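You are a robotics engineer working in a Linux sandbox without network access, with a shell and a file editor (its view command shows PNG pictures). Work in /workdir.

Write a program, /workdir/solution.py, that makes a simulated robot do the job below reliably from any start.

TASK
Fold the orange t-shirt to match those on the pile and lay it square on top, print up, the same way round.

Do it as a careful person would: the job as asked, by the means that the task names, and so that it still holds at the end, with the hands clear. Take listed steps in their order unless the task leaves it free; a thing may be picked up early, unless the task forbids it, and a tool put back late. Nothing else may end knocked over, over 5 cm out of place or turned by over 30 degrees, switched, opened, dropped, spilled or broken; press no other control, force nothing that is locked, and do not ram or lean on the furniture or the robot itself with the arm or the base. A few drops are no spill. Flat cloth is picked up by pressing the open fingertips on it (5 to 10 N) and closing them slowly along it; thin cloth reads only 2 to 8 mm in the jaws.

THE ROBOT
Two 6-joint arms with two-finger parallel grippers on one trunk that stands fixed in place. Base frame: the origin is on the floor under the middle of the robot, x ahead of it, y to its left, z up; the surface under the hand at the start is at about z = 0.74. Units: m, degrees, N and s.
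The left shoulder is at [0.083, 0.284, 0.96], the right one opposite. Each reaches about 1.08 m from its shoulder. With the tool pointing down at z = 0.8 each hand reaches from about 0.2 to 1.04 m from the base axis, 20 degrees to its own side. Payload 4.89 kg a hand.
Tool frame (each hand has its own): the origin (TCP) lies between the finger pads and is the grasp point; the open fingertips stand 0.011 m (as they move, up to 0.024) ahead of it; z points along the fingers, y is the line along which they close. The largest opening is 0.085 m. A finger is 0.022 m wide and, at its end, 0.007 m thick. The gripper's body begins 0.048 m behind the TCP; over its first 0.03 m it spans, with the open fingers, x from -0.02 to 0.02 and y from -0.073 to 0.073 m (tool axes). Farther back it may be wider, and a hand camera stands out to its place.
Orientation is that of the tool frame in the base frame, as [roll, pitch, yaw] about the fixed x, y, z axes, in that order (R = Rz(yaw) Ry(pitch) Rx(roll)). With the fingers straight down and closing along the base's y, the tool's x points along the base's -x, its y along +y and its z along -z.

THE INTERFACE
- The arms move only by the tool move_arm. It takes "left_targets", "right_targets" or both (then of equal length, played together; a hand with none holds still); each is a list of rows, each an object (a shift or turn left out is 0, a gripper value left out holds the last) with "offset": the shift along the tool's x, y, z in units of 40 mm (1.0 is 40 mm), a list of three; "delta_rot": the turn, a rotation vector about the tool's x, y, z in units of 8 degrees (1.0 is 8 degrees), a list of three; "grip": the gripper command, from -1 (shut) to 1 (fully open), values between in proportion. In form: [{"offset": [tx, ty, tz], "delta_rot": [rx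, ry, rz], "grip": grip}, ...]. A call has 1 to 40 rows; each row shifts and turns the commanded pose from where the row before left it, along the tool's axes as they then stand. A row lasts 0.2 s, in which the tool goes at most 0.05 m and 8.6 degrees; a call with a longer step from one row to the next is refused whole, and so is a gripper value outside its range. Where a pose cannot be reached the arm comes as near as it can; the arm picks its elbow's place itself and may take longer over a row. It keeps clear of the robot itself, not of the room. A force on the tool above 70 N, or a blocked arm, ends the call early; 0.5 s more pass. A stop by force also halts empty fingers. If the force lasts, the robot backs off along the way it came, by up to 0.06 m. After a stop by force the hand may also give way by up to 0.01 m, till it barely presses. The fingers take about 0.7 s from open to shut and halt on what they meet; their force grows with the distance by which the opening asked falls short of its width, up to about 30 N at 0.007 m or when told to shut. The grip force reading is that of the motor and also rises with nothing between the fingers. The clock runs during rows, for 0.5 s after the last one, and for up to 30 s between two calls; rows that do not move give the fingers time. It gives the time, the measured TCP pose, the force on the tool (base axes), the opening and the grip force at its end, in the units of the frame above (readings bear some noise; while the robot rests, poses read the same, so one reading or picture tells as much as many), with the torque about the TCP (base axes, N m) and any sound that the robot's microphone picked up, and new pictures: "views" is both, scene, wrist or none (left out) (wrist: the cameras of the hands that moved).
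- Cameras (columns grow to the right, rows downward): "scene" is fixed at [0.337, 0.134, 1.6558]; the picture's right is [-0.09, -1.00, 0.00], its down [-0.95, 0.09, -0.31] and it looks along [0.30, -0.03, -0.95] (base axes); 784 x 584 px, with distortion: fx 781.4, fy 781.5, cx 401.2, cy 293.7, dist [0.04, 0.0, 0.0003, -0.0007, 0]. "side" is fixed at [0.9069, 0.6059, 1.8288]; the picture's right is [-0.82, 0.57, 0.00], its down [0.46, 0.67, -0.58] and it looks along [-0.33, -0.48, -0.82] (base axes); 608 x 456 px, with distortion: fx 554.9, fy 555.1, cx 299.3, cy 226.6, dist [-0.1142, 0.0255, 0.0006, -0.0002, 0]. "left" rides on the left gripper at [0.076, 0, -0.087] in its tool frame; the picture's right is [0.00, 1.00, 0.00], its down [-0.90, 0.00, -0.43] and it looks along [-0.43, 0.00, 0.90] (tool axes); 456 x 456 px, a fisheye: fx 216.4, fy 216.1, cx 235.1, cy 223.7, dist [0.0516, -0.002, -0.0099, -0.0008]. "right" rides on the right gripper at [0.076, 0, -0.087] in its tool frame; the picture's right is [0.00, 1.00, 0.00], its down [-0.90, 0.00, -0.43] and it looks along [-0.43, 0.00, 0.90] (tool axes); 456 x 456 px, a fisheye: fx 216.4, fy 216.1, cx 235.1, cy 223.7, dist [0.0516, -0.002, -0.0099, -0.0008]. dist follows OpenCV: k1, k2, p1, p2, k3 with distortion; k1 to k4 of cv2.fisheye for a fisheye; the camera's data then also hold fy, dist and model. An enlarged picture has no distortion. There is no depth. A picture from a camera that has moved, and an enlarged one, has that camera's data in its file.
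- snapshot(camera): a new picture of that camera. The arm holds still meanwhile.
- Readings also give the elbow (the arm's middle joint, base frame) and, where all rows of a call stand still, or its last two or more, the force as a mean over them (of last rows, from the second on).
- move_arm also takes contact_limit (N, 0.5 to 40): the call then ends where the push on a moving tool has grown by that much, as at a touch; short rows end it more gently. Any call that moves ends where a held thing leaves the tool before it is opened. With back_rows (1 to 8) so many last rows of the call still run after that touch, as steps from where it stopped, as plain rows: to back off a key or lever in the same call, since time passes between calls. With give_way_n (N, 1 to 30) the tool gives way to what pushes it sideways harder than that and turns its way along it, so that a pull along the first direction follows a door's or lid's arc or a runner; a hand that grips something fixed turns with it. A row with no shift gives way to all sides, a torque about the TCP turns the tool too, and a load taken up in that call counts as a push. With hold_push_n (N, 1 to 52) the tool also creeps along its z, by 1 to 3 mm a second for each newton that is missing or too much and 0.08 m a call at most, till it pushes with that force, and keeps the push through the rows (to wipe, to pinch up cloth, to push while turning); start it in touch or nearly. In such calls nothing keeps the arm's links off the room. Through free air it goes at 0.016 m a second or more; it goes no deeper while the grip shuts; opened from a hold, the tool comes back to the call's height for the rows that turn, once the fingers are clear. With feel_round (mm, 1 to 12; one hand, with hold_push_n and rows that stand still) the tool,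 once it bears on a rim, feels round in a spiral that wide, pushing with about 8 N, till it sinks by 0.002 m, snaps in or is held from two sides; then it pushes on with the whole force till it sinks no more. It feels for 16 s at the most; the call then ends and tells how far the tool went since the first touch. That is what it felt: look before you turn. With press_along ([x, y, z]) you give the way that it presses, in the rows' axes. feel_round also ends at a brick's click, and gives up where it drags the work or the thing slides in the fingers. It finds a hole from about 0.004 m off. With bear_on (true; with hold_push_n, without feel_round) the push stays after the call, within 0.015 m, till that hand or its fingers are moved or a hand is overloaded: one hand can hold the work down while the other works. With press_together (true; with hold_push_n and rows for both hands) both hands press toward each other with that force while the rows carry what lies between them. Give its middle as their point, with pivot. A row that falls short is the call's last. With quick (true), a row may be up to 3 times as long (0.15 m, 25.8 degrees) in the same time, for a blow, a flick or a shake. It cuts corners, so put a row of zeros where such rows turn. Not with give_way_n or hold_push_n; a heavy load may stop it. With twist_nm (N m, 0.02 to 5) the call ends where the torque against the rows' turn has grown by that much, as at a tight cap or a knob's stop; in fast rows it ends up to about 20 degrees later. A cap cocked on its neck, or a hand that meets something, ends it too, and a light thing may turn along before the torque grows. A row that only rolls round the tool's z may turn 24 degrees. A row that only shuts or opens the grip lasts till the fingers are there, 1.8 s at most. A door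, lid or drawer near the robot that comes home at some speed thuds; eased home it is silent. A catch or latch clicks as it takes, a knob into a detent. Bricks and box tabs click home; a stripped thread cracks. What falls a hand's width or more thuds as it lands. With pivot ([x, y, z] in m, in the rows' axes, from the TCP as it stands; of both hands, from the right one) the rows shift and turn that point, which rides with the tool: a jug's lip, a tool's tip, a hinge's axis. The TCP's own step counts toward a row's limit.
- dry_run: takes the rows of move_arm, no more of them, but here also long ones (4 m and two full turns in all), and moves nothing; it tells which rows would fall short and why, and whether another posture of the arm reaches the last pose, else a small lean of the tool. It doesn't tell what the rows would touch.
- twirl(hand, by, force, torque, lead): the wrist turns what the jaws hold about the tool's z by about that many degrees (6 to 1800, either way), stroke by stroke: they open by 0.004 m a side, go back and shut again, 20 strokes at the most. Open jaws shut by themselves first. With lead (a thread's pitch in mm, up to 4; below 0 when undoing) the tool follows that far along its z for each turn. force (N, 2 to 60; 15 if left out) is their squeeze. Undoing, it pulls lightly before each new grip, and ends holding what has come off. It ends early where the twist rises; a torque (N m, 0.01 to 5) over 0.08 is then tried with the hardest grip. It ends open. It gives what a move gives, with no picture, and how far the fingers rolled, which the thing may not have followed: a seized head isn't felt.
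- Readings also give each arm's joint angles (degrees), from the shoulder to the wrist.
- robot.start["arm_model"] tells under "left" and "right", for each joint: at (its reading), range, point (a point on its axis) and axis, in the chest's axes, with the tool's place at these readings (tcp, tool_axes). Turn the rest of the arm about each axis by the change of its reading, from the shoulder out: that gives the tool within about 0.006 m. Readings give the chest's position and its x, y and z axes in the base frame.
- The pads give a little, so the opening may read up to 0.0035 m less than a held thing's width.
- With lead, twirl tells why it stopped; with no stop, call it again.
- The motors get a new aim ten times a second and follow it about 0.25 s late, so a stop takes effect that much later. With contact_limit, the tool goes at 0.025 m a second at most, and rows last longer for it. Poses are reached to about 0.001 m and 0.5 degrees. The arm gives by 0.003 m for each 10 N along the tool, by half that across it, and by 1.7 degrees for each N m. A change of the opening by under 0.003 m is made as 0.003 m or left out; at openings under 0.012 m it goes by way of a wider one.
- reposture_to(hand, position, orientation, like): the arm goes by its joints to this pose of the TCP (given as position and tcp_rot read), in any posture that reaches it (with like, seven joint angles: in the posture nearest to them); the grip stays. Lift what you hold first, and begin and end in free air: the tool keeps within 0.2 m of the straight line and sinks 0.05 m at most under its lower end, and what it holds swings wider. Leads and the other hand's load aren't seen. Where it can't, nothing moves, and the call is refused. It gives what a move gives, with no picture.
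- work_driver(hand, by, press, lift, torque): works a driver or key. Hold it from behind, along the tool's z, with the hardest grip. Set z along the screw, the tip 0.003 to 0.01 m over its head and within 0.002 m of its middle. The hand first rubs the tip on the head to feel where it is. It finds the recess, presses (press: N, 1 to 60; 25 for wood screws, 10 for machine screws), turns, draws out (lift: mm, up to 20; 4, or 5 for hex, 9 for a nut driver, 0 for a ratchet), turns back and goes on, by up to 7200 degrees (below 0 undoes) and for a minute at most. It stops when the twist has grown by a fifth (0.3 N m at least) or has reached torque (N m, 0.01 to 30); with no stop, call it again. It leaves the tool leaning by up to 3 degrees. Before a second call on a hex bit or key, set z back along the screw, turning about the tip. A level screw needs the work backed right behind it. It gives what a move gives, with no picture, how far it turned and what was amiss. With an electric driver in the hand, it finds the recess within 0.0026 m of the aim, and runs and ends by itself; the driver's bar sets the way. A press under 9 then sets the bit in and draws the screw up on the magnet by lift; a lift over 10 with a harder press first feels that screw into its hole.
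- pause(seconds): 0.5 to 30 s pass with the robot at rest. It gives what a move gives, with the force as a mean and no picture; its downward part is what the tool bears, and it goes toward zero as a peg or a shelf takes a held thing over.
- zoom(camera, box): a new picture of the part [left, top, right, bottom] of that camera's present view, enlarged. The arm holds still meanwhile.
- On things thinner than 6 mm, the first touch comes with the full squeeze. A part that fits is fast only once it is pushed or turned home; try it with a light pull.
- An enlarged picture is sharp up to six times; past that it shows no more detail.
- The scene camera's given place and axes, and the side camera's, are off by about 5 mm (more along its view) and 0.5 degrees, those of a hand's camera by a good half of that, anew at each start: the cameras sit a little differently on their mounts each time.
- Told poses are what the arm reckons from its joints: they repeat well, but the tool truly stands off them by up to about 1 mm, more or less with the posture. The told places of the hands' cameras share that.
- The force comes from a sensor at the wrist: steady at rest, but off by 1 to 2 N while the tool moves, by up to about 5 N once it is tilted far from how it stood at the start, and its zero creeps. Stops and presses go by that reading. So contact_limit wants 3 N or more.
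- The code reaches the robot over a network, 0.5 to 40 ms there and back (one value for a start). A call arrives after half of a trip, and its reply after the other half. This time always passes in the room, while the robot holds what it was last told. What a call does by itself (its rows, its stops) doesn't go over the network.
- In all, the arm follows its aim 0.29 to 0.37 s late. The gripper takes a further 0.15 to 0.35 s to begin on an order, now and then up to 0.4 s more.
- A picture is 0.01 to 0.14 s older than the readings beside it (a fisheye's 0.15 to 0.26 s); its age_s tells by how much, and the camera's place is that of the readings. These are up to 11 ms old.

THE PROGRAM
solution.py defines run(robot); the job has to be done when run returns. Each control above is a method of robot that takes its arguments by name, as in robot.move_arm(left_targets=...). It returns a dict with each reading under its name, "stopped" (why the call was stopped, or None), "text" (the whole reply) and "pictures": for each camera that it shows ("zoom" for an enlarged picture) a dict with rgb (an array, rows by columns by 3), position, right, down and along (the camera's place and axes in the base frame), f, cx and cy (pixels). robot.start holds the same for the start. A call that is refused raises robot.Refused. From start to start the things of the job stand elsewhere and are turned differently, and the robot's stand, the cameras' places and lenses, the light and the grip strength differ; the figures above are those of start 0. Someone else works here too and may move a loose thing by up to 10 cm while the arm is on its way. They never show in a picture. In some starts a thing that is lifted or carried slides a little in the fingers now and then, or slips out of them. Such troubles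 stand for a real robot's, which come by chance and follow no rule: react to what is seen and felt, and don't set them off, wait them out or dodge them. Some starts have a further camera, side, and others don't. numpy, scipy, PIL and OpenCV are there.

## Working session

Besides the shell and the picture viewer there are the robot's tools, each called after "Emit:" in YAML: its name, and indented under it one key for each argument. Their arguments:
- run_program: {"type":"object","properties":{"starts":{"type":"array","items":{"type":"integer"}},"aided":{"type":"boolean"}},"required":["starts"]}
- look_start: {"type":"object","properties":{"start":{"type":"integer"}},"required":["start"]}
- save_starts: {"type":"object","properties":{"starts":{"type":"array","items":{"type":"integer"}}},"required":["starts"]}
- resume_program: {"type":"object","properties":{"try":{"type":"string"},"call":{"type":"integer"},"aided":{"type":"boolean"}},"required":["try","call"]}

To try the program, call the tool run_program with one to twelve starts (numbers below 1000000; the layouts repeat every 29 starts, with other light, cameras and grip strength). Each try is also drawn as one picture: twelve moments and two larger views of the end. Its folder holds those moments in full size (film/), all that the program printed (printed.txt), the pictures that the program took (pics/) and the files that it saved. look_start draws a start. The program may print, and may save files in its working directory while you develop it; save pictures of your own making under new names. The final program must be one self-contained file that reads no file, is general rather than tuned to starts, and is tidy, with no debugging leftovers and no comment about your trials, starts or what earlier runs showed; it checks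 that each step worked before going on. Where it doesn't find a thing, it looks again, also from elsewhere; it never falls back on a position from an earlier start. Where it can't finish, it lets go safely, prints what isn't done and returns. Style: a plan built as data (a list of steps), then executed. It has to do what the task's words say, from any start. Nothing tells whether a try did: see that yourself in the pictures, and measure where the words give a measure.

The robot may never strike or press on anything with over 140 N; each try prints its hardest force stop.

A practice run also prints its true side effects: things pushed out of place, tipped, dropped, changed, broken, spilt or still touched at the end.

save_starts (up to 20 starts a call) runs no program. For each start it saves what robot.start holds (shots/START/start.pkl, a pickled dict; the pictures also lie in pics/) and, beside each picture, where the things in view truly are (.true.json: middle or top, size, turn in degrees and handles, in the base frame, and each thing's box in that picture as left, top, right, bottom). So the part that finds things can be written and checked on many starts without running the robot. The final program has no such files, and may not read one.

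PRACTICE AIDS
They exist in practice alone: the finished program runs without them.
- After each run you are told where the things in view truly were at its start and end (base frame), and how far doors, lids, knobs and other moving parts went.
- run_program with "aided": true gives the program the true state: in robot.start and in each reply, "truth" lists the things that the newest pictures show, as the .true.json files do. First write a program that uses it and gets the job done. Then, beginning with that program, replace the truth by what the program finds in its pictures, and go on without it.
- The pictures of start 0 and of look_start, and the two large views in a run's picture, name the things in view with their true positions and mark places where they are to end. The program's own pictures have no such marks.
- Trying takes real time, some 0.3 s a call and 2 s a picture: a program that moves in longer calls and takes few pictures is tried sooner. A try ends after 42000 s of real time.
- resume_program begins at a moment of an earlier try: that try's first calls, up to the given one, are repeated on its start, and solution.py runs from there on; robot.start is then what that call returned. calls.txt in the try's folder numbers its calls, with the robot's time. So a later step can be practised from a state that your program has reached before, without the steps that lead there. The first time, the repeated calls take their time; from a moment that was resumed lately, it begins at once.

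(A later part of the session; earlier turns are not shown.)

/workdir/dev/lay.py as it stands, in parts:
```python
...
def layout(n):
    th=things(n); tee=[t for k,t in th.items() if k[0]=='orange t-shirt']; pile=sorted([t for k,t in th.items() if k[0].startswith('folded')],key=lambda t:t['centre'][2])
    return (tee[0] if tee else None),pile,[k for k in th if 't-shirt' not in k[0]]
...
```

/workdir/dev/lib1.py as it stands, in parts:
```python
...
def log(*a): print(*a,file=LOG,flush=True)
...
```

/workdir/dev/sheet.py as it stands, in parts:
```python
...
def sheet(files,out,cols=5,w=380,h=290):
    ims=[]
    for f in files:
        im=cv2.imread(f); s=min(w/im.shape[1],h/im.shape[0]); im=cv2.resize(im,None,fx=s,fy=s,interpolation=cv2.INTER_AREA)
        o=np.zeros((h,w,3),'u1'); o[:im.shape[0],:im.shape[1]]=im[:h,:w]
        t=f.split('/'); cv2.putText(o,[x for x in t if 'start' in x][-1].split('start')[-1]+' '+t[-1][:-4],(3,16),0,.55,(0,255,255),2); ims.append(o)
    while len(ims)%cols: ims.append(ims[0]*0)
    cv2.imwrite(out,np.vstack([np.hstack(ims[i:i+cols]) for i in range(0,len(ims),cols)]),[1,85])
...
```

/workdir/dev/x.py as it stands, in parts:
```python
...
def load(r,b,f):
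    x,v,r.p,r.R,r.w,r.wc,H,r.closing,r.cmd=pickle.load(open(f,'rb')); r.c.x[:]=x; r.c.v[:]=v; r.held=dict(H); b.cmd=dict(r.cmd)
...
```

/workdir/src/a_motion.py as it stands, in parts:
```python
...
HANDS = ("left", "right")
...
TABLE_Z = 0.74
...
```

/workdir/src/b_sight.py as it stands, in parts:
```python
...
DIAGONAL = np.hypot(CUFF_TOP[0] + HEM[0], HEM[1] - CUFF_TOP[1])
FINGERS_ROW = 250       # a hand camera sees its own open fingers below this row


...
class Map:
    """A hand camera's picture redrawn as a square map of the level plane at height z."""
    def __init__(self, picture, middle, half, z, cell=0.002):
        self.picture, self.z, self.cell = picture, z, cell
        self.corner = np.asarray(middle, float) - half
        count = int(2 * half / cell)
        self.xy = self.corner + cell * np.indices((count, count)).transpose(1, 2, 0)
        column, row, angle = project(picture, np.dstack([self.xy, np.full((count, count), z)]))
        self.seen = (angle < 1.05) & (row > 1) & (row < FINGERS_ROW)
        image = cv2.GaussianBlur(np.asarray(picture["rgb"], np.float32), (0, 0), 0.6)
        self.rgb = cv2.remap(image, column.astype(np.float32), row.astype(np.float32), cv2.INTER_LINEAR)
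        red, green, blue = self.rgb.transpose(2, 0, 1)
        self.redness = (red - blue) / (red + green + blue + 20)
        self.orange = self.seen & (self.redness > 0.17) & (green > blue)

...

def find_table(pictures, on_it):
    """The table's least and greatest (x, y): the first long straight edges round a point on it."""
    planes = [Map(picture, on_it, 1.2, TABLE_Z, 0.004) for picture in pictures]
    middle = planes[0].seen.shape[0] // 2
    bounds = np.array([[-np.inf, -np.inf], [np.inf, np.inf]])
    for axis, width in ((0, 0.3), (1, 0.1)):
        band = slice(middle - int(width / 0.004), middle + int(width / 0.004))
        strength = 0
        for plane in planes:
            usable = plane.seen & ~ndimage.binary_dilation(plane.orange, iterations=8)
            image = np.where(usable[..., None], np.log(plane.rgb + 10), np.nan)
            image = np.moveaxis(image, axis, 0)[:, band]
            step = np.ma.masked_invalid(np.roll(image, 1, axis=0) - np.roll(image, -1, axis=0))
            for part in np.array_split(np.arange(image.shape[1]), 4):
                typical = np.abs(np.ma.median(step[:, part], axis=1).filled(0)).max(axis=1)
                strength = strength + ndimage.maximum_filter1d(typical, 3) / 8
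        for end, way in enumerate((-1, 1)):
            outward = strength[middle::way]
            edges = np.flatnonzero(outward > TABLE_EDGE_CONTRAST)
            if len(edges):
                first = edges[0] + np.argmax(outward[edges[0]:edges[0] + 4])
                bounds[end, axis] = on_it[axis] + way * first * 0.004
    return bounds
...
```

```bash
cd /workdir; cat dev/sheet.py dev/geo.py; python3 dev/sheet.py 4 runs/007_start4/pics/001_left.png runs/007_start4/pics/001_right.png runs/007_start6/pics/001_left.png runs/007_start6/pics/001_right.png runs/008_start14/pics/001_left.png runs/008_start14/pics/001_right.png runs/008_start27/pics/001_left.png runs/008_start27/pics/001_right.png; cat dev/t5.py dev/t6.py dev/t7.py
```

```text
import sys,glob,cv2,numpy as np,os
sys.path.insert(0,'/workdir/dev')
def sheet(files,out,cols=5,w=380,h=290):
    ims=[]
    for f in files:
        im=cv2.imread(f); s=min(w/im.shape[1],h/im.shape[0]); im=cv2.resize(im,None,fx=s,fy=s,interpolation=cv2.INTER_AREA)
        o=np.zeros((h,w,3),'u1'); o[:im.shape[0],:im.shape[1]]=im[:h,:w]
        t=f.split('/'); cv2.putText(o,[x for x in t if 'start' in x][-1].split('start')[-1]+' '+t[-1][:-4],(3,16),0,.55,(0,255,255),2); ims.append(o)
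    while len(ims)%cols: ims.append(ims[0]*0)
    cv2.imwrite(out,np.vstack([np.hstack(ims[i:i+cols]) for i in range(0,len(ims),cols)]),[1,85])
if __name__=='__main__':
    fs=[]
    for p in sys.argv[2:]: fs+=sorted(glob.glob(p))
    sheet(fs,'/workdir/view/a.jpg',int(sys.argv[1]))
import numpy as np, cv2, json, pickle
def load(path):
    d=json.load(open(path+'.json')); d['rgb']=cv2.imread(path+'.png')[...,::-1]
    for k in ('position','right','down','along'): d[k]=np.array(d[k])
    return d
def project(pic,P):
    d=np.asarray(P,float)-pic['position']
    x,y,z=d@pic['right'],d@pic['down'],d@pic['along']
    k=pic.get('dist'); m=pic.get('model')
    if m=='fisheye':
        r=np.hypot(x,y)+1e-12; t=np.arctan2(r,z); t2=t*t
        s=t*(1+t2*(k[0]+t2*(k[1]+t2*(k[2]+t2*k[3]))))/r
        u,v=x*s,y*s; ok=t<1.1
    else:
        ok=z>0.01; z=np.maximum(z,0.01); u,v=x/z,y/z
        if m=='radial':
            r2=u*u+v*v; s=1+r2*(k[0]+r2*(k[1]+r2*k[4])); ok&=r2<1
            u,v=u*s+2*k[2]*u*v+k[3]*(r2+2*u*u),v*s+k[2]*(r2+2*v*v)+2*k[3]*u*v
    return pic['f']*u+pic['cx'],pic.get('fy',pic['f'])*v+pic['cy'],ok
def ortho(pic,z=0.74,x=(0.0,1.3),y=(-1.0,1.0),res=0.004):
    X,Y=np.meshgrid(np.arange(x[1],x[0],-res),np.arange(y[1],y[0],-res),indexing='ij')
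    u,v,ok=project(pic,np.dstack([X,Y,np.full_like(X,z)]))
    u[~ok]=-9
    return cv2.remap(np.ascontiguousarray(pic['rgb']),u.astype('f4'),v.astype('f4'),cv2.INTER_LINEAR)
from x import *
P=[dict(B=1e-5,mu=0.3,mut=0.35),dict(B=6e-6,mu=0.45,mut=0.5,drag=2.5),dict(B=3e-6,mu=0.35,mut=0.5,drag=4)]
N=np.array([0.40,0.2]); Wp=lambda u,v:np.array([N[0]+v,N[1]+u]); HW=0.1075
def arc(b,T,loop=0.012,zend=0.775,k=0.85):
    """T: hand -> (start xy, end xy)"""
    legs=[]
    for f in np.linspace(0,1,9)[1:]:
        L={}
        for h,(p,q) in T.items():
            R=np.linalg.norm(q-p)/2; s=(1-np.cos(np.pi*f))/2
            L[h]=([*(p+(q-p)*s),0.7645+(zend-0.7645)*f+k*R*(np.sin(np.pi*f)*.45+.55*(1-abs(2*s-1)))],)
        legs.append(L)
    b.go(*legs)
def job(a):
    mode,k=a
    r=emu.Robot(26,aided=True,params=P[k]); b=Bot(r); r.warn=lambda *a:0; flat(r,N,-1); out=[]
    S=(0.228,0.158); H=(0.154,0.455); loop=0.008
    mv=lambda s,p:(Wp(s*p[0],p[1]),Wp(s*(2*HW-p[0]-loop),p[1]))
    for s in (1,-1):
        T={'right':mv(s,S),'left':mv(s,H)} if mode=='same' else {'left':mv(1,S if s>0 else H),'right':mv(-1,H if s>0 else S)}
        pinch(b,{h:(t[0],(0,1),0) for h,t in T.items()}); arc(b,T); release(b); r.frame(f'{mode} {k} z{r.c.x[:,2].max()*1e3:.0f}'); out.append(r.film[-1])
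    T={h:(Wp(SIDE[h]*0.075,0.456),Wp(SIDE[h]*0.075,0.03)) for h in HANDS}
    pinch(b,{h:(t[0],(1,0),-90*SIDE[h]) for h,t in T.items()}); arc(b,T,zend=0.785); release(b); X=r.c.pts(); r.frame(f'{np.ptp(X,axis=0)*1e3//1}'); out.append(r.film[-1])
    xf=X[:,0].max()-0.014
    pinch(b,{h:((xf,N[1]+SIDE[h]*0.075),(1,0),-90*SIDE[h]) for h in HANDS})
    p=r.pl[-1]; c=np.array(p['centre'][:2]); a=np.radians(p['yaw']+90); e=np.array([np.cos(a),np.sin(a)]); f=np.array([-e[1],e[0]])
    both=lambda s,z,t=0:{h:([*(c+e*s+f*SIDE[h]*0.075),z],down(np.degrees(a)-90*SIDE[h],t,np.degrees(a))) for h in HANDS}
    b.go({h:([xf-.2,N[1]+SIDE[h]*.075,1.03],) for h in HANDS},both(0.16,1.10),{'left':()}); out.append(r.film[-1])
    b.go(both(0.15,1.07),both(-0.05,0.88,15),both(-0.108,0.84,30)); release(b)
    X=r.c.pts()[:,:2]-c; r.frame(f'{np.r_[(X@e).min(),(X@e).max(),(X@f).min(),(X@f).max()]*1e3//1} z{r.c.x[:,2].max()*1e3-62:.0f}'); out.append(r.film[-1])
    return out
if __name__=='__main__': sheet(pmap(job,[(m,k) for m in ('same','diag') for k in (0,1,2)]))
from t5 import *
def prep(k):
    r=emu.Robot(26,aided=True,params=P[k]); b=Bot(r); r.warn=lambda *a:0; flat(r,N,-1); out=[]
    S=(0.228,0.158); H=(0.154,0.455); loop=0.002
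    mv=lambda s,p:(Wp(s*p[0],p[1]),Wp(s*(2*HW-p[0]-loop),p[1]))
    for s in (1,-1):
        T={'right':mv(s,S),'left':mv(s,H)}
        pinch(b,{h:(t[0],(0,1),0) for h,t in T.items()}); arc(b,T); release(b)
    T={h:(Wp(SIDE[h]*0.075,0.456),Wp(SIDE[h]*0.075,0.04)) for h in HANDS}
    pinch(b,{h:(t[0],(1,0),-90*SIDE[h]) for h,t in T.items()}); arc(b,T,zend=0.785); release(b); save(r,b,f'/tmp/e/pack{k}.pkl')
def job(a):
    mode,k=a
    r=emu.Robot(26,aided=True,params=P[k]); b=Bot(r); r.warn=lambda *a:0; load(r,b,f'/tmp/e/pack{k}.pkl'); X=r.c.pts(); r.frame(f'{np.ptp(X,axis=0)*1e3//1}'); out=[r.film[-1]]
    p=r.pl[-1]; c=np.array(p['centre'][:2]); a=np.radians(p['yaw']+90); e=np.array([np.cos(a),np.sin(a)]); f=np.array([-e[1],e[0]])
    U={'left':0.075,'right':-0.075} if mode!='one' else {'right':0}; hs=list(U)
    T={h:(X[abs(X[:,1]-N[1]-u)<.01,0].min()+0.022,N[1]+u) for h,u in U.items()}
    pinch(b,{h:(T[h],(1,0),-90*SIDE[h]) for h in hs},0.06); print(mode,k,[np.round(np.unique(r.c.uv[r.held[h]["i"],1]//.1),1) for h in hs])
    both=lambda s,z,t=0:{h:([*(c+e*s+f*U[h]),z],down(np.degrees(a)-90*SIDE[h],t,np.degrees(a))) for h in hs}
    b.go({h:([T[h][0]+.06,T[h][1],.92],) for h in hs},{h:([T[h][0]+.2,T[h][1],1.03],) for h in hs},both(-0.13,1.08),{hs[0]:()}); out.append(r.film[-1])
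    if mode=='drag':
        b.go(both(-0.3,1.0),both(-0.15,0.88),both(-0.08,0.845)); release(b); out.append(r.film[-1]); X=r.c.pts()[:,:2]-c
        s=(X@e)[abs(X@f)<.01].max()-.014; hs=['right']; U={'right':0}
        z=.802+.0236; b.go({'left':([.5,.3,1.1],),'right':([*(c+e*s),.9],None,.03)},both(s,z),{'right':()},{'right':(None,None,0)})
        b.go(both(s+.02,.88),both(.03,.88),both(.105,.845))
    else:
        b.go(both(-0.13,1.045),both(-0.03,0.96),both(0.05,0.90),both(0.105,0.845)); out.append(r.film[-1])
    release(b,hs)
    X=r.c.pts()[:,:2]-c; r.frame(f'{np.r_[(X@e).min(),(X@e).max(),(X@f).min(),(X@f).max()]*1e3//1} z{r.c.x[:,2].max()*1e3-62:.0f}'); out.append(r.film[-1])
    return out
if __name__=='__main__':
    pmap(prep,[0,1]); sheet(pmap(job,[(m,k) for m in ('two','one','drag') for k in (0,1)]))
from t5 import *
P=[dict(B=1e-5,mu=0.3,mut=0.35),dict(B=4e-6,mu=0.45,mut=0.5,drag=2.5),dict(B=2e-5,mu=0.5,mut=0.6)]
def prof(r):
    X=r.c.pts(); o=[]
    for v in (.06,.15,.25,.35,.44):
        m=abs(X[:,0]-X[:,0].min()-v*np.ptp(X[:,0])/.468)<.02; y=X[m,1]-N[1]; o.append(f'{y.min()*1e3:.0f}/{y.max()*1e3:.0f}')
    return ' '.join(o)
def job(a):
    g,uend,kk,k=a
    r=emu.Robot(26,aided=True,params=P[k]); b=Bot(r); r.warn=lambda *a:0; flat(r,N,-1); out=[]
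    pts={'S':(0.228,0.158),'L':(0.202,0.196),'A':(0.156,0.215),'M':(0.156,0.28)}; p=pts[g]
    T={h:(Wp(SIDE[h]*p[0],p[1]),Wp(SIDE[h]*uend,p[1])) for h in HANDS}
    pinch(b,{h:(t[0],(0,1),0) for h,t in T.items()}); arc(b,T,k=kk); release(b); r.pause(.3); p=dict(r.p); r.p={h:p[h]+[0,SIDE[h],0] for h in p}; r.frame(f'{a} z{r.c.x[:,2].max()*1e3:.0f}'); r.p=p; out.append(r.film[-1])
    print(a,prof(r),'length',(r.c.pts()[:,0].min()-N[0]).round(3),(r.c.pts()[:,0].max()-N[0]).round(3))
    return out
if __name__=='__main__': sheet(pmap(job,[(*m,k) for m in (('S',.02,.85),('S',.02,.6),('L',.03,.85),('L',.03,.6),('A',.06,1.),('M',.06,1.)) for k in (0,1,2)]),cols=6)
```

View /workdir/view/a.jpg

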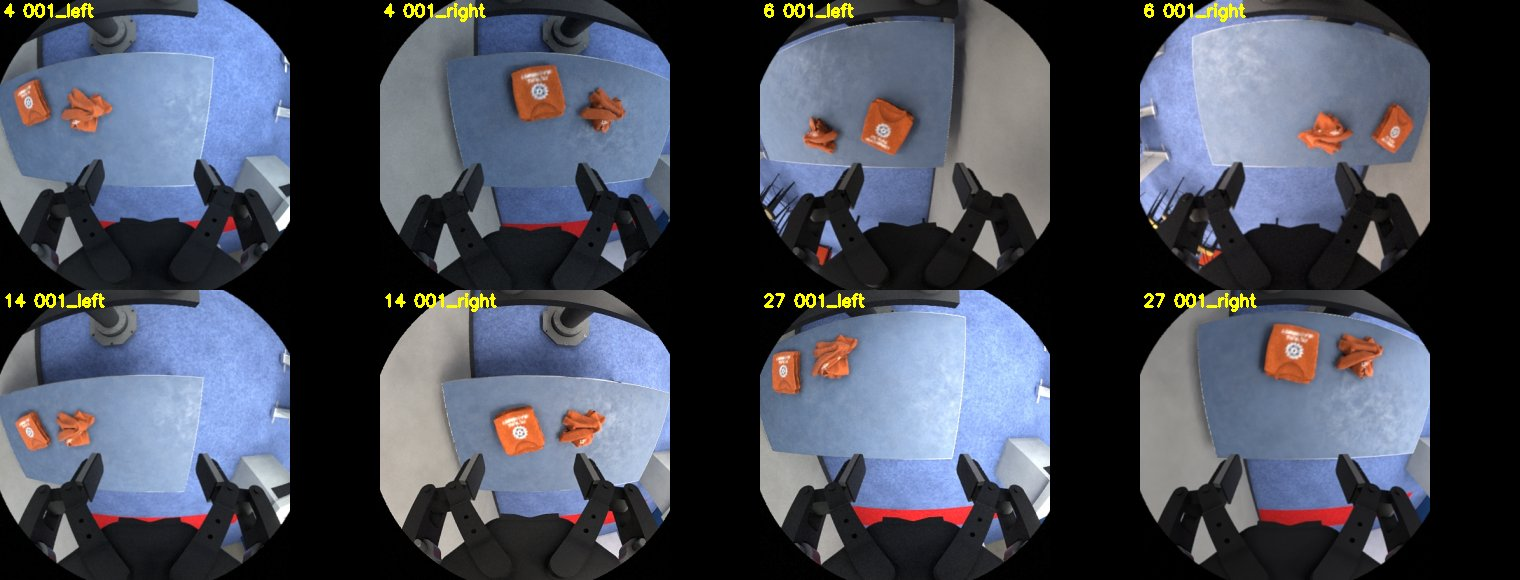

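```bash
cd /workdir; cat > dev/p2.py <<'EOF'
import sys; sys.path.insert(0,'/workdir/dev')
import glob, lay, time, geo
exec(open('/workdir/src/a_motion.py').read()+open('/workdir/src/b_sight.py').read())
def prof(pictures,on_it):
    planes = [Map(picture, on_it, 1.2, TABLE_Z, 0.004) for picture in pictures]
    middle = planes[0].seen.shape[0] // 2
    out=[]
    for axis, width in ((0, 0.4), (1, 0.12)):
        band = slice(middle - int(width / 0.004), middle + int(width / 0.004))
        for plane in planes:
            usable = plane.seen & ~ndimage.binary_dilation(plane.orange, iterations=12)
            image = np.where(usable[..., None], np.log(plane.rgb + 10), np.nan)
            image = np.moveaxis(image, axis, 0)[:, band]
            step = np.ma.masked_invalid(np.roll(image, 1, axis=0) - np.roll(image, -1, axis=0))
            out.append(np.abs(np.ma.median(step,axis=1).filled(0)).max(axis=1))
    return out,planes
R=sorted(glob.glob('/workdir/runs/00[78]_start*'),key=lambda s:int(s.split('start')[1]))
ims=[]
for r in R:
    n=int(r.split('start')[1])
    if n not in (4,6,14,27): continue
    tee,P,_=lay.layout(n); P=P[-1]; pics=[geo.load(f'{r}/pics/001_{h}') for h in HANDS]
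    o,pl=prof(pics,(np.array(P['centre'][:2])+tee['centre'][:2])/2)
    for k in (0,1):
        im=(pl[k].rgb*pl[k].seen[...,None]).astype('u1').copy()
        cv2.polylines(im,[np.c_[o[k]*600,np.arange(600)].astype('i4')],0,(255,255,0)); cv2.polylines(im,[np.c_[np.arange(600),440-o[2+k]*600].astype('i4')],0,(0,255,0))
        ims.append(im[120:450])
cv2.imwrite('/workdir/view/a.jpg',np.vstack([np.hstack(ims[i:i+2]) for i in range(0,8,2)])[...,::-1],[1,85])
EOF
python3 dev/p2.py
```

```text
(no output)
```

View /workdir/view/a.jpg

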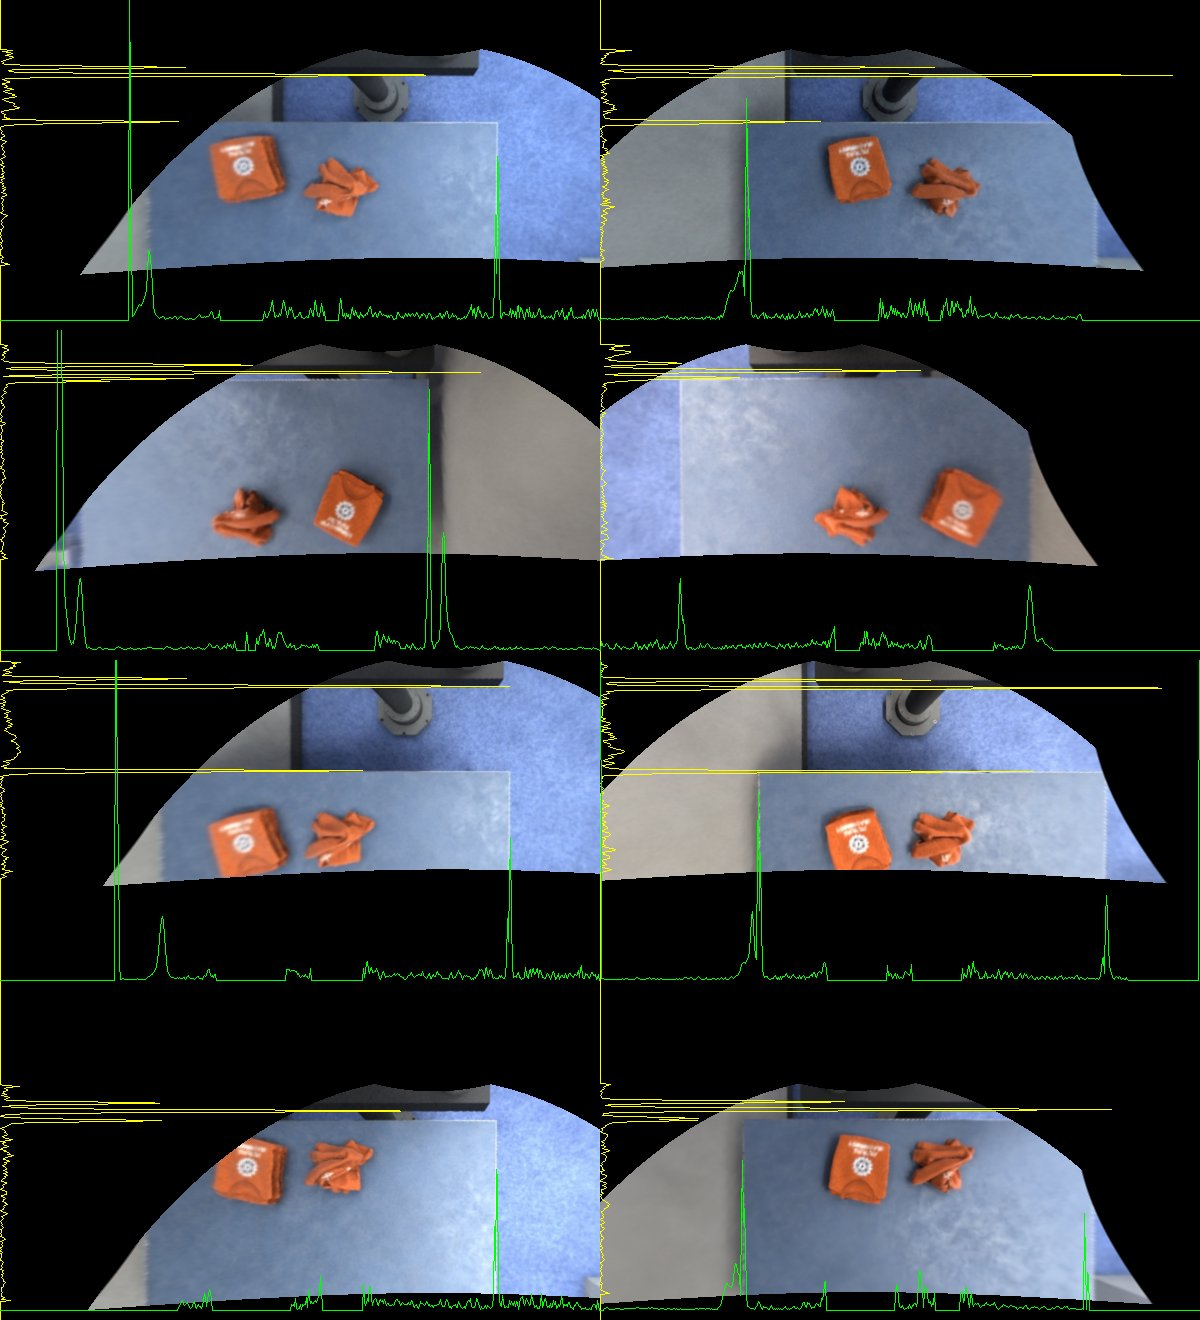

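```bash
cd /workdir; python3 - <<'EOF'
s=open('src/b_sight.py').read()
i=s.index('def find_table')
s=s[:i]+'''def find_table(pictures, on_it):
    """The table's least and greatest (x, y): the first long straight edges round a point on it."""
    cell = 0.004
    planes = [Map(picture, on_it, 1.2, TABLE_Z, cell) for picture in pictures]
    middle = len(planes[0].seen) // 2
    bounds = np.array([on_it - 1.2, on_it + 1.2])
    for axis, width in ((0, 0.45), (1, 0.15)):
        band = slice(middle - int(width / cell), middle + int(width / cell))
        contrast = 0
        for plane in planes:
            bare = plane.seen & ~ndimage.binary_dilation(plane.orange, iterations=12)
            image = np.moveaxis(np.where(bare[..., None], np.log(plane.rgb + 10), np.nan), axis, 0)[:, band]
            step = np.ma.masked_invalid(np.roll(image, 1, axis=0) - np.roll(image, -1, axis=0))
            typical = np.abs(np.ma.median(step, axis=1).filled(0)) * (step.count(axis=1) > 30)
            contrast = np.maximum(contrast, typical.max(axis=1))
        for end, way in enumerate((-1, 1)):
            edges = np.flatnonzero(contrast[middle::way] > 0.1)
            if len(edges):
                bounds[end, axis] = on_it[axis] + way * (edges[0] + 1) * cell
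    return bounds
'''
s=s.replace('''FINGERS_ROW = 250       # a hand camera sees its own open fingers below this row
''','')
s=s.replace('''        self.seen = (angle < 1.05) & (row > 1) & (row < FINGERS_ROW)
''','''        right, down = (column - picture["cx"]) / picture["f"], (row - picture["cy"]) / picture["f"]
        clear_of_fingers = (down < 0.11) | (down < 0.45) & (np.abs(right) < 0.27)
        self.seen = (angle < 1.02) & (row > 1) & clear_of_fingers
''')
open('src/b_sight.py','w').write(s)
EOF
python3 dev/p1.py
```

```text
0 0.82 top 0.793 [1. 1.] 0 0.214 0.236 [[0.4, 1.844], [-0.644, 0.74]] [1.44 1.38] 0.7 0.3 0.7
1 0.97 top 0.795 [-0. -0.] 0 0.214 0.239 [[0.186, 0.95], [-0.657, 0.743]] [0.76 1.4 ] 0.7 0.3 0.6
2 0.66 top 0.797 [-0. -5.] -1 0.216 0.239 [[0.505, 1.937], [-0.797, 0.595]] [1.43 1.39] 0.8 0.2 0.5
3 0.84 top 0.792 [-2. -3.] 0 0.213 0.236 [[0.451, 1.887], [-0.648, 0.748]] [1.44 1.4 ] 0.6 0.3 0.6
4 0.85 top 0.795 [ 0. -2.] 0 0.212 0.235 [[0.347, 1.107], [-0.751, 0.641]] [0.76 1.39] 0.7 0.3 0.6
5 0.87 top 0.783 [-1. -2.] 0 0.222 0.244 [[0.36, 1.104], [-0.698, 0.694]] [0.74 1.39] 0.7 0.3 0.6
6 0.94 top 0.800 [ 3. -2.] 0 0.210 0.234 [[0.192, 0.94], [-0.847, 0.545]] [0.75 1.39] 0.8 0.3 0.6
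7 0.76 top 0.798 [ 3. -2.] 0 0.215 0.240 [[0.544, 1.968], [-0.75, 0.646]] [1.42 1.4 ] 0.8 0.3 0.6
8 0.77 top 0.797 [2. 1.] 0 0.210 0.233 [[0.448, 1.916], [-0.738, 0.638]] [1.47 1.38] 0.7 0.3 0.6
9 0.86 top 0.795 [ 4. -1.] -1 0.213 0.237 [[0.355, 1.111], [-0.695, 0.701]] [0.76 1.4 ] 0.7 0.3 0.6
10 0.78 top 0.783 [ 2. -4.] 0 0.220 0.244 [[0.496, 1.244], [-0.68, 0.692]] [0.75 1.37] 0.7 0.3 0.5
11 0.82 top 0.790 [-1. -5.] -1 0.216 0.238 [[0.446, 1.95], [-0.651, 0.753]] [1.5 1.4] 0.7 0.3 0.6
13 1.00 top 0.790 [5. 2.] 0 0.215 0.238 [[0.188, 0.936], [-0.65, 0.746]] [0.75 1.4 ] 0.7 0.3 0.6
14 0.78 top 0.793 [ 5. -4.] 0 0.214 0.237 [[0.494, 1.962], [-0.787, 0.593]] [1.47 1.38] 0.7 0.3 0.6
15 0.80 top 0.795 [ 2. -3.] -1 0.214 0.236 [[0.501, 1.253], [-0.697, 0.695]] [0.75 1.39] 0.7 0.3 0.6
16 0.89 top 0.795 [ 1. -4.] -1 0.212 0.234 [[0.353, 1.757], [-0.648, 0.74]] [1.4  1.39] 0.7 0.3 0.6
18 0.79 top 0.802 [ 1. -2.] -1 0.210 0.232 [[0.449, 1.845], [-0.743, 0.645]] [1.4  1.39] 0.7 0.3 0.6
19 0.94 top 0.797 [ 3. -5.] 0 0.214 0.237 [[0.186, 1.906], [-0.756, 0.64]] [1.72 1.4 ] 0.7 0.3 0.6
21 0.93 top 0.797 [ 9. -1.] -1 0.208 0.230 [[0.248, 1.944], [-0.713, 0.691]] [1.7 1.4] 0.7 0.3 0.6
22 0.99 top 0.788 [3. 1.] 0 0.212 0.237 [[0.189, 0.941], [-0.663, 0.749]] [0.75 1.41] 0.7 0.3 0.6
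23 0.97 top 0.795 [3. 1.] 0 0.214 0.236 [[0.19, 1.93], [-0.663, 0.749]] [1.74 1.41] 0.7 0.3 0.6
25 0.76 top 0.795 [ 1. -4.] -1 0.212 0.234 [[0.506, 1.25], [-0.696, 0.692]] [0.74 1.39] 0.7 0.3 0.6
26 0.88 top 0.793 [-2. -2.] -1 0.214 0.237 [[0.294, 1.054], [-0.705, 0.695]] [0.76 1.4 ] 0.7 0.3 0.6
27 0.79 top 0.790 [-5. -5.] -1 0.218 0.240 [[0.197, 0.957], [-0.806, 0.602]] [0.76 1.41] 0.7 0.3 0.5
```

```bash
cd /workdir; grep -h variant runs/005_*/log.txt | cut -c1-170; ls -d runs/005_*; ls runs/005_start0/pics | grep png | tr '\n' ' '; python3 - <<'EOF'
import sys,glob; sys.path.insert(0,'/workdir/dev')
import sheet
F=[]
for r in sorted(glob.glob('/workdir/runs/005_*')):
    z=sorted(glob.glob(r+'/pics/*_zoom.png')); F+=z[-2:] if len(z)>1 else z*2
sheet.sheet(F,'/workdir/view/a.jpg',6,260,260)
EOF
```

```text
variant {'xc': 0.68, 'mode': (0.04, 0.001, 'plain'), 'first': [0.1339, 0.0], 'cycles': 1, 'want': 'hem', 'yaw': 0, 'up': 1}
variant {'xc': 0.58, 'mode': (0.03, 0.001, 'two'), 'first': [0.1339, 0.0], 'cycles': 1, 'want': 'sleeve', 'yaw': 0}
variant {'xc': 0.62, 'mode': (0.03, 0.001, 'chain'), 'first': [0.1339, 0.0], 'cycles': 1, 'want': 'hem', 'yaw': 0, 'fling': 1}
variant {'xc': 0.58, 'mode': (0.03, -0.001, 'chain'), 'first': [0.1339, 0.0], 'cycles': 1, 'want': 'hem', 'yaw': 0}
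variant {'xc': 0.6, 'mode': (0.03, 0.0, 'chain'), 'first': [-0.0298, 0.1111], 'cycles': 2, 'want': 'hem', 'yaw': 0}
variant {'xc': 0.6, 'mode': (0.03, 0.0, 'chain'), 'first': [0.0306, -0.1015], 'cycles': 2, 'want': 'hem', 'yaw': 0, 'shake': 1}
variant {'xc': 0.58, 'mode': (0.03, 0.0, 'chain'), 'first': [-0.1135, -0.0058], 'cycles': 2, 'want': 'hem', 'yaw': 0}
variant {'xc': 0.58, 'mode': (0.02, 0.0, 'chain'), 'first': [-0.0298, 0.1111], 'cycles': 2, 'want': 'hem', 'yaw': 0, 'shake': 1}
variant {'xc': 0.63, 'mode': (0.035, 0.001, 'two'), 'first': [0.1339, 0.0], 'cycles': 1, 'want': 'hem', 'yaw': 0, 'shake': 1, 'fling': 1}
variant {'xc': 0.62, 'mode': (0.04, 0.0, 'chain'), 'first': [0.1339, 0.0], 'cycles': 1, 'want': 'sleeve', 'yaw': 0, 'shake': 1, 'fling': 1}
variant {'xc': 0.58, 'mode': (0.022, 0.0, 'plain'), 'first': [0.1339, 0.0], 'cycles': 1, 'want': 'sleeve', 'yaw': 0}
variant {'xc': 0.62, 'mode': (0.03, 0.0, 'plain'), 'first': [0.1339, 0.0], 'cycles': 1, 'want': 'hem', 'yaw': 0, 'shake': 1}
runs/005_start0
runs/005_start1
runs/005_start12
runs/005_start13
runs/005_start17
runs/005_start20
runs/005_start21
runs/005_start22
runs/005_start24
runs/005_start26
runs/005_start27
runs/005_start4
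000_left.png 000_right.png 000_scene.png 000_side.png 001_left.png 008_left.png 008_scene.png 009_side.png 010_left.png 010_right.png 010_scene.png 011_side.png 015_left.png 015_right.png 015_scene.png 016_side.png 017_left.png 017_right.png 017_scene.png 019_left.png 019_scene.png 020_zoom.png 021_side.png 025_left.png 025_right.png 025_scene.png 026_left.png 026_right.png 026_scene.png 027_side.png 028_left.png 028_right.png 028_scene.png 031_left.png 031_scene.png 032_zoom.png 033_side.png 034_scene.png 035_side.png 
```

View /workdir/view/a.jpg

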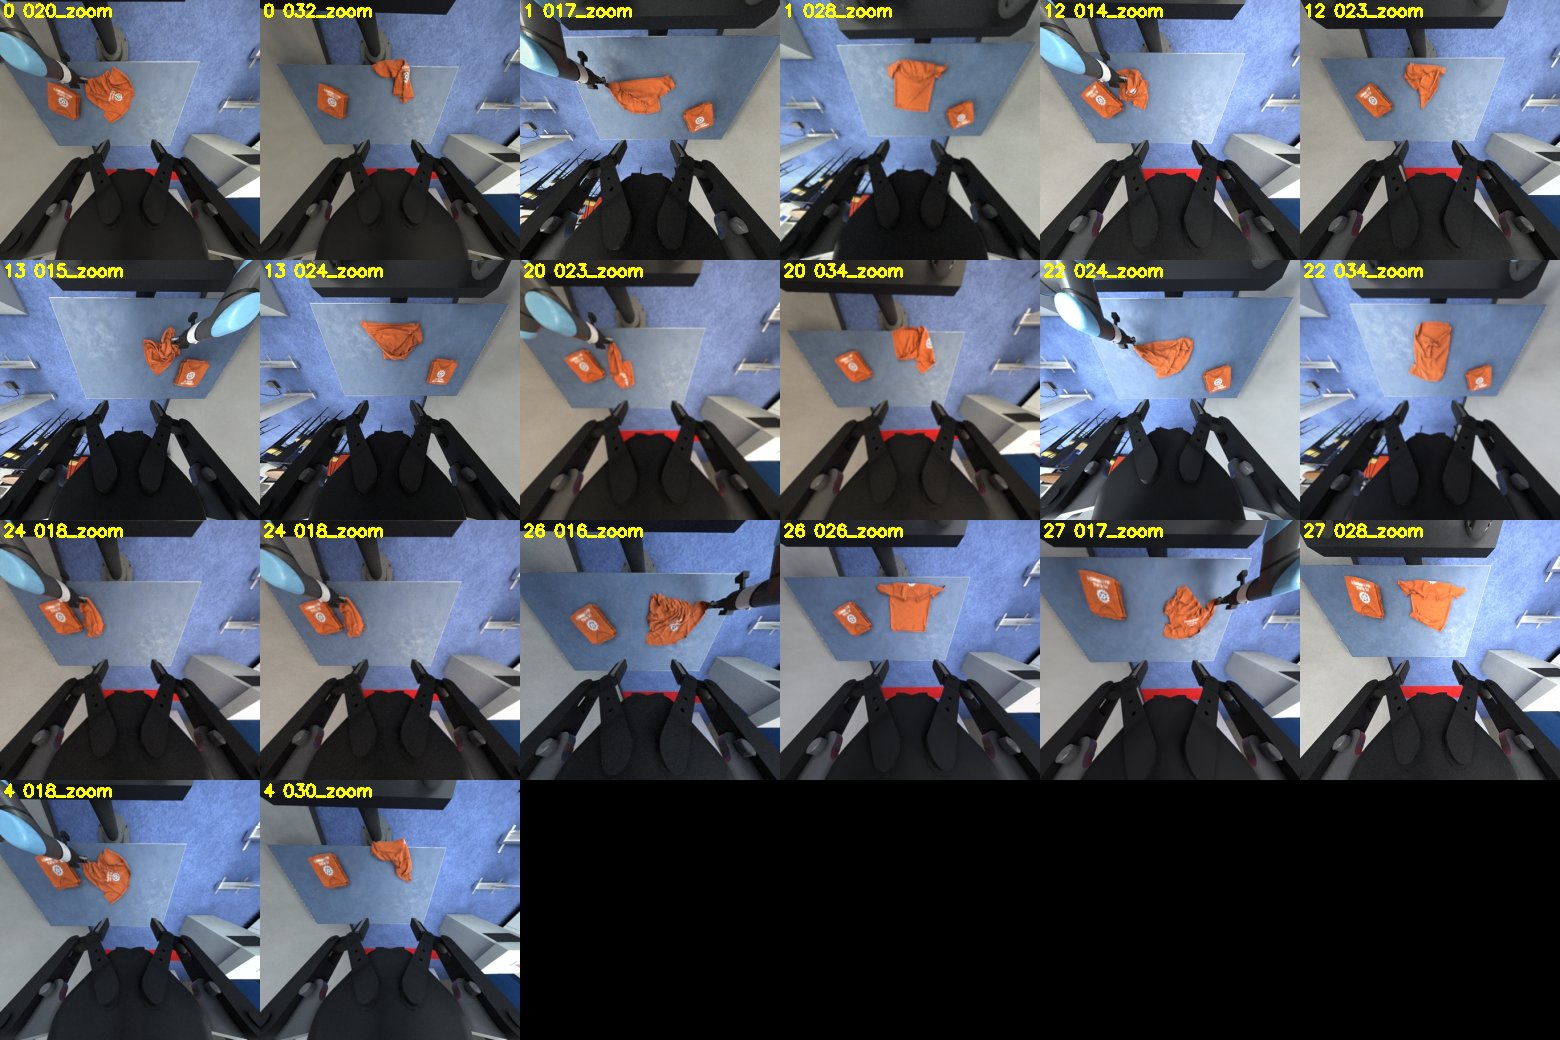

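```bash
cd /workdir; cat dev/t3.py dev/t4.py; sed -n 1,60p dev/cloth.py; cat dev/kin.py; grep -n "stop=[^N]" runs/00[457]*/log.txt | cut -c1-260 | awk -F'stop=' '{print $2}' | sort | uniq -c | sort -rn | head
```

```text
from x import *
def job(a):
    k,params=a
    r=emu.Robot(26,aided=True,heap=8,params=params); b=Bot(r); xc=0.62; yc=0.24
    c=np.array(b.tee()['centre']); k3=b.corners()[3]; d=unit((c-k3)[:2])
    b.go({'right':([0.5,-0.35,1.1],)}); pinch(b,{'left':(k3[:2]+d*.012,d)},0.04)
    b.go({'left':(b.cmd['left'][0]+[0,0,.12],)},{'left':([xc,.113,1.4],down(0,50,-25))},{'left':()})
    print(k,'hang',b.corners().tolist(),b.tee()['neck'])
    D=np.linalg.norm(b.corners()[1]-b.pos('left'))
    b.go({'left':([xc,.113,.74+D],)},{'left':([xc,.473,.74+D-.33],down(0,20,-25))}); print(k,'trail',b.corners().tolist())
    C=b.corners(); d=unit((b.pos('left')-C[1])[:2]); pinch(b,{'right':(C[1][:2]+d*.012,d)},0.04)
    both=lambda x,z,W,tilt=0:{h:([x,yc+SIDE[h]*W/2,z],down(0,tilt,-SIDE[h]*15 if tilt else 0)) for h in HANDS}
    b.go({'right':(b.cmd['right'][0]+[0,0,.1],)},both(xc+.15,1.17,.53,20),{'left':()}); print(k,'diag',b.corners().tolist(),b.tee()['neck'],r.F['left'])
    b.go(both(xc+.15,1.02,.53,20),both(xc-.15,.8,.52)); print(k,'laid',b.corners().tolist(),b.tee()['neck'])
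    save(r,b,f'/tmp/e/diag{k}.pkl')
    return r.film[1:]
P=[{},dict(B=1.5e-6,mu=0.3),dict(B=1e-5,mu=0.3,mut=0.35),dict(B=4e-6,mu=0.7,mut=0.7,drag=2)]
if __name__=='__main__': sheet(pmap(job,list(enumerate(P))))
from x import *
P=[dict(B=1e-5,mu=0.3,mut=0.35),dict(B=6e-6,mu=0.45,mut=0.5,drag=2.5),dict(B=3e-6,mu=0.35,mut=0.5,drag=4)]
def resid(r):
    X=r.c.pts()[:,:2].astype(float); U=r.c.uv; best=None
    for s in (1,-1):
        A=U*[s,1]; z=(A[:,0]+1j*A[:,1]); w=X[:,0]+1j*X[:,1]; m=abs(U[:,0])<.15
        q=np.vdot(z[m]-z[m].mean(),w[m]-w[m].mean()); e=abs((z-z[m].mean())*q/abs(q)+w[m].mean()-w)
        if best is None or e.mean()<best.mean(): best=e
    return best
def job(a):
    u,k,bias=a
    r=emu.Robot(26,aided=True,params=P[k]); b=Bot(r); xc=0.64; yc=0.24; r.warn=lambda *a:0; load(r,b,'/tmp/e/diag2.pkl')
    b.go({'left':(b.cmd['left'][0]-[0,.01,.03],),'right':(b.cmd['right'][0]-[0,-.01,.03],)}); release(b)
    v=np.interp(u,[.053,.147,.267],[0,.045,.122])+.014
    T={}
    for h,s in (('left',-1),('right',1)): p=at(r,s*u,v); T[h]=(p,at(r,s*u,v+.05)-p,-90*SIDE[h])
    pinch(b,T); W=2*u
    both=lambda x,z,W=W,tilt=0:{h:([x,yc+SIDE[h]*W/2,z],down((-90+bias)*SIDE[h],tilt,0)) for h in HANDS}
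    r.film=[]
    b.go({h:(b.cmd[h][0]+[0,0,.1],) for h in HANDS},both(xc+.05,1.30,W,0))
    b.go({**both(xc-0.05,1.30,W,0)},{**both(xc+0.2,1.24,W,0),'n':2},{**both(xc+0.2,1.12,W,0),'n':1},{**both(xc-0.05,0.90,W,20),'n':3},{**both(xc-0.22,0.772,W,30),'n':4},quick=True)
    release(b); e=resid(r); r.frame(f'{u} {k} {bias} {e.mean()*1e3:.0f} {e.max()*1e3:.0f} z{r.c.x[:,2].max()*1e3:.0f}'); return r.film[:1]+r.film[-1:]
if __name__=='__main__': sheet(pmap(job,[(u,k,bias) for u,bias in ((.11,0),(.13,0),(.15,0),(.13,20)) for k in (0,1,2)]),cols=6)
"""Rough XPBD two-layer t-shirt. Coordinates are relative to ORG."""
import numpy as np, cv2
from scipy.spatial import Delaunay, cKDTree
from jit import jit, inline, CONST
ORG=np.array([0.6,0.0,0.74])
NECK=(0.053,0.0); SH=(0.147,0.045); ST=(0.267,0.122); SU=(0.208,0.213); AP=(0.169,0.190); HEM=(0.168,0.468)
def make_mesh(sp=0.013):
    def seg(a,b):
        n=max(1,round(np.hypot(a[0]-b[0],a[1]-b[1])/sp)); return [np.array(a)+(np.array(b)-np.array(a))*i/n for i in range(n)]
    m=lambda p:(-p[0],p[1]); panels=[]
    for face,depth in ((0,0.055),(1,0.010)):
        pts=[]; tag=[]
        def add(a,b,name,seam):
            for i,p in enumerate(seg(a,b)): pts.append(p); tag.append((name,i) if seam or i==0 else None)
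        for a,b,nm,sm in [(NECK,SH,'a',1),(SH,ST,'b',1),(ST,SU,'c',0),(SU,AP,'d',1),(AP,HEM,'e',1),(HEM,m(HEM),'f',0),(m(HEM),m(AP),'g',1),(m(AP),m(SU),'h',1),(m(SU),m(ST),'i',0),(m(ST),m(SH),'j',1),(m(SH),m(NECK),'k',1)]: add(a,b,nm,sm)
        n=13 if face==0 else 8
        for i in range(n):
            t=np.pi*i/n
            pts.append(np.array([-NECK[0]*np.cos(t),depth*np.sin(t)]) if face==0 else np.array([-NECK[0]*(1-2*i/n),depth*np.sin(t)])); tag.append(('n',0) if i==0 else None)
        poly=np.array(pts,'f4'); nb=len(pts); rng=np.random.default_rng(face)
        for r,v in enumerate(np.arange(0.003*face,0.47,sp*0.866)):
            for u in np.arange(-22,23)*sp+(r%2)*sp/2+face*sp/4:
                if cv2.pointPolygonTest(poly*1000,(float(u*1000),float(v*1000)),True)>sp*550: pts.append(np.array([u,v])+rng.normal(0,sp*.08,2)); tag.append(None)
        P=np.array(pts)
        for it in range(4):
            T=Delaunay(P).simplices
            cr=(P[T[:,1]]-P[T[:,0]]); c2=P[T[:,2]]-P[T[:,0]]; ar=np.abs(cr[:,0]*c2[:,1]-cr[:,1]*c2[:,0])
            T=T[[cv2.pointPolygonTest(poly*1000,tuple(map(float,c*1000)),False)>0 and a>1e-6 for c,a in zip(P[T].mean(1),ar)]]
            if it<2:
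                S=np.zeros_like(P); n=np.zeros(len(P)); np.add.at(S,T.ravel(),np.repeat(P[T].mean(1),3,0)); np.add.at(n,T.ravel(),1); P[nb:]=0.6*P[nb:]+0.4*(S/np.maximum(n,1)[:,None])[nb:]
        panels.append((P,T if face==0 else T[:,::-1],tag))
    uv=[]; face=[]; ids={}; tris=[]; tf=[]
    for f,(P,T,tag) in enumerate(panels):
        ix=[]
        for p,t in zip(P,tag):
            if t in ids: ix.append(ids[t]); face[ids[t]]=0
            else:
                if t: ids[t]=len(uv)
                ix.append(len(uv)); uv.append(p); face.append(1-2*f)
        tris.append(np.array(ix)[T]); tf+=[f]*len(T)
    return np.array(uv),np.array(face),np.vstack(tris).astype('i4'),np.array(tf)
def colour_order(idx,N):
    used=[set() for _ in range(N)]; col=[]
    for r in idx:
        c=0; u=set().union(*[used[i] for i in r])
        while c in u: c+=1
        col.append(c)
        for i in r: used[i].add(c)
    return np.argsort(col,kind='stable')
# P: 0 dt,1 h,2 mu self,3 mu table,4 alpha stretch,5 alpha squeeze,6 drag,7 damp, 8 margin, 9 horizon, 10 mu finger, 11 edge damping
@inline
def closest_pt(p,a,b,c):
    ab=b-a; ac=c-a; ap=p-a
    d1=dot(ab,ap); d2=dot(ac,ap); aa=dot(ab,ab); bb=dot(ab,ac); cc=dot(ac,ac)
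    q=1.0/(aa*cc-bb*bb+1e-16); s=(cc*d1-bb*d2)*q; t=(aa*d2-bb*d1)*q
    if s<0.0:
        s=0.0; t=min(max(d2/cc,0.0),1.0)
    elif t<0.0:
        t=0.0; s=min(max(d1/aa,0.0),1.0)
    elif s+t>1.0:
"""UR5e kinematics in the mirrored (left arm) frame, and capsules."""
import numpy as np
BASE=np.array([0.06,0.42,0.96]); Z=np.array([0,0,1.])
def ik(h,p,R,sign=1):
    """returns joints (deg, 6), excess reach, points"""
    M=np.array([1,1 if h=='left' else -1,1.]); p=p*M; z=R[:,2]*M; x=R[:,0]*M
    W=p-0.242*z-BASE; rho=np.hypot(*W[:2]); a=np.arctan2(W[1],W[0])+np.arcsin(min(1,0.134/rho))
    e=np.array([np.cos(a),np.sin(a),0]); n=np.array([-e[1],e[0],0])
    x5=np.cross(z,n)*sign; s5=np.linalg.norm(x5); x5=x5/(s5+1e-12)
    q5=np.degrees(np.arctan2(s5*sign,-z@n))
    Q=W-0.0997*x5; r,zz=Q@e,Q[2]; d=np.hypot(r,zz); dc=np.clip(d,0.115,0.8168)
    q3=np.arccos((dc*dc-.425**2-.392**2)/(2*.425*.392)); q2=np.arctan2(r,zz)-np.arctan2(.392*np.sin(q3),.425+.392*np.cos(q3))
    phi=np.degrees(np.arctan2(x5@e,x5[2])); q4=(np.degrees(q2+q3)+90-phi+76)%360-76
    q6=-np.degrees(np.arctan2(np.cross(-x5,x)@z,-x5@x))
    el=0.425*(np.sin(q2)*e+np.cos(q2)*Z); q=r*e+zz*Z
    S=lambda v:(v+BASE)*M
    caps=[(S(-0.138*n),S(el-0.138*n),0.055),(S(el-0.17*n),S(el+0.02*n),0.058),(S(el-0.007*n),S(q-0.007*n),0.042),(S(q+0.02*n),S(q-0.10*n),0.042),(S(Q-0.03*x5),S(W-0.02*x5),0.042),(S(W-0.03*z),S(W+0.15*z),0.042)]
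    pp=p*M; caps+=[(pp-0.065*R[:,2]-0.05*R[:,1],pp-0.065*R[:,2]+0.05*R[:,1],0.025),(pp-0.06*R[:,2],pp+0.012*R[:,2],0.013),(pp-0.10*R[:,2]+0.04*R[:,0],pp-0.10*R[:,2]+0.078*R[:,0],0.022)]
    return np.array([-np.degrees(a),np.degrees(q2),np.degrees(q3),q4,q5,q6]),d-0.8168,caps
def segdist(a,b,c,d):
    u=b-a; v=d-c; r=a-c; aa=u@u; bb=u@v; ee=v@v; cc=u@r; ff=v@r
    s=np.clip((bb*ff-cc*ee)/(aa*ee-bb*bb+1e-13),0,1); t=np.clip((bb*s+ff)/ee,0,1); s=np.clip((bb*t-cc)/aa,0,1)
    return np.linalg.norm(r+u*s-v*t)
def gap(A,B): return min((segdist(a,b,c,d)-r-s,i,j) for i,(a,b,r) in enumerate(A) for j,(c,d,s) in enumerate(B))
     12 stopped in row 2 (right hand): the force on the tool changed by as much as was asked; the commanded pose now lies on the row's line, as far along as the tool got
      5 stopped in row 2 (left hand): the force on the tool changed by as much as was asked; the commanded pose now lies on the row's line, as far along as the tool got
      3 stopped in row 1 (left hand): the force on the tool changed by as much as was asked; the commanded pose now lies on the row's line, as far along as the tool got
      1 stopped in row 3 (right hand): the force on the tool changed by as much as was asked; the commanded pose now lies on the row's line, as far along as the tool got
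      1 stopped in row 13 (left hand): the held thing left the tool; the commanded pose is now the measured one
```

```bash
cd /workdir; grep -v "^     " runs/005_start24/log.txt | cut -c1-170 | sed -n 1,60p; grep -h -A2 "fling\|stretch" runs/005_start26/log.txt | cut -c1-170 | sed -n 2,20p
```

```text
variant {'xc': 0.63, 'mode': (0.035, 0.001, 'two'), 'first': [0.1339, 0.0], 'cycles': 1, 'want': 'hem', 'yaw': 0, 'shake': 1, 'fling': 1}
#1 [   5.1] t=2.0  stop=None
#2 [ 128.9] t=5.8 pinch half stop=None
#3 [ 189.9] t=7.0 pinch shut stop=None
#4 [ 360.5] t=10.9 lift stop=None
#5 snap side
#6 [ 421.4] t=12.9 shake stop=None
lowest 1 D 0.5857453456921362
#7 [ 521.7] t=16.3 trail stop=None
#8 snap side
#9 [ 814.0] t=21.5 pinch half stop=None
#10 [ 936.6] t=23.3 pinch shut stop=None
held {'left': 3, 'right': 1}
#11 [1101.7] t=26.4 diag stop=stopped in row 13 (left hand): the held thing left the tool; the commanded pose is now the measured one
#12 snap side
#13 [1281.9] t=29.6 laid stop=None
#14 [1372.1] t=31.4 drop stop=None
#15 [1512.0] t=34.3 look stop=None
#16 zoom left
#17 snap side
W0 0.13111826722467013
#18 [1757.3] t=39.2 pinch half stop=None
#19 [1854.6] t=41.0 pinch shut stop=None
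#20 [1932.0] t=42.5 hang stop=None
#1 [   3.9] t=1.8  stop=None
     left [0.6142, 0.2783, 1.0381] [180.0, 0.0, 180.0] F [0.3, -0.1, 0.0] w 0.0852 0.0 err [-0.1  0.1  0.1]
--
#18 [1887.3] t=46.6 stretch stop=stopped in row 2 (left hand): the force on the tool changed by as much as was asked; the commanded pose now lies on the row's line, as fa
     left [0.7899, 0.5058, 1.2993] [-169.8, 33.6, -176.9] F [-0.5, -2.0, -0.7] w 0.0024 27.0 err [ -0.1 -76.6  -0.7]
     right [0.7886, -0.0185, 1.2995] [169.9, 33.5, 177.0] F [-0.1, 1.1, 0.1] w 0.0044 9.0 err [-1.4 77.9 -0.5]
--
#20 [2013.4] t=50.3 fling stop=None
     left [0.3704, 0.5003, 0.8001] [-179.9, 0.2, 179.9] F [0.1, -0.6, -0.1] w 0.0024 27.6 err [ 0.4 -0.9  0.1]
     right [0.3699, -0.0143, 0.801] [180.0, 0.1, -180.0] F [0.0, 1.9, -0.1] w 0.0044 9.2 err [-0.1  0.9  1. ]
```

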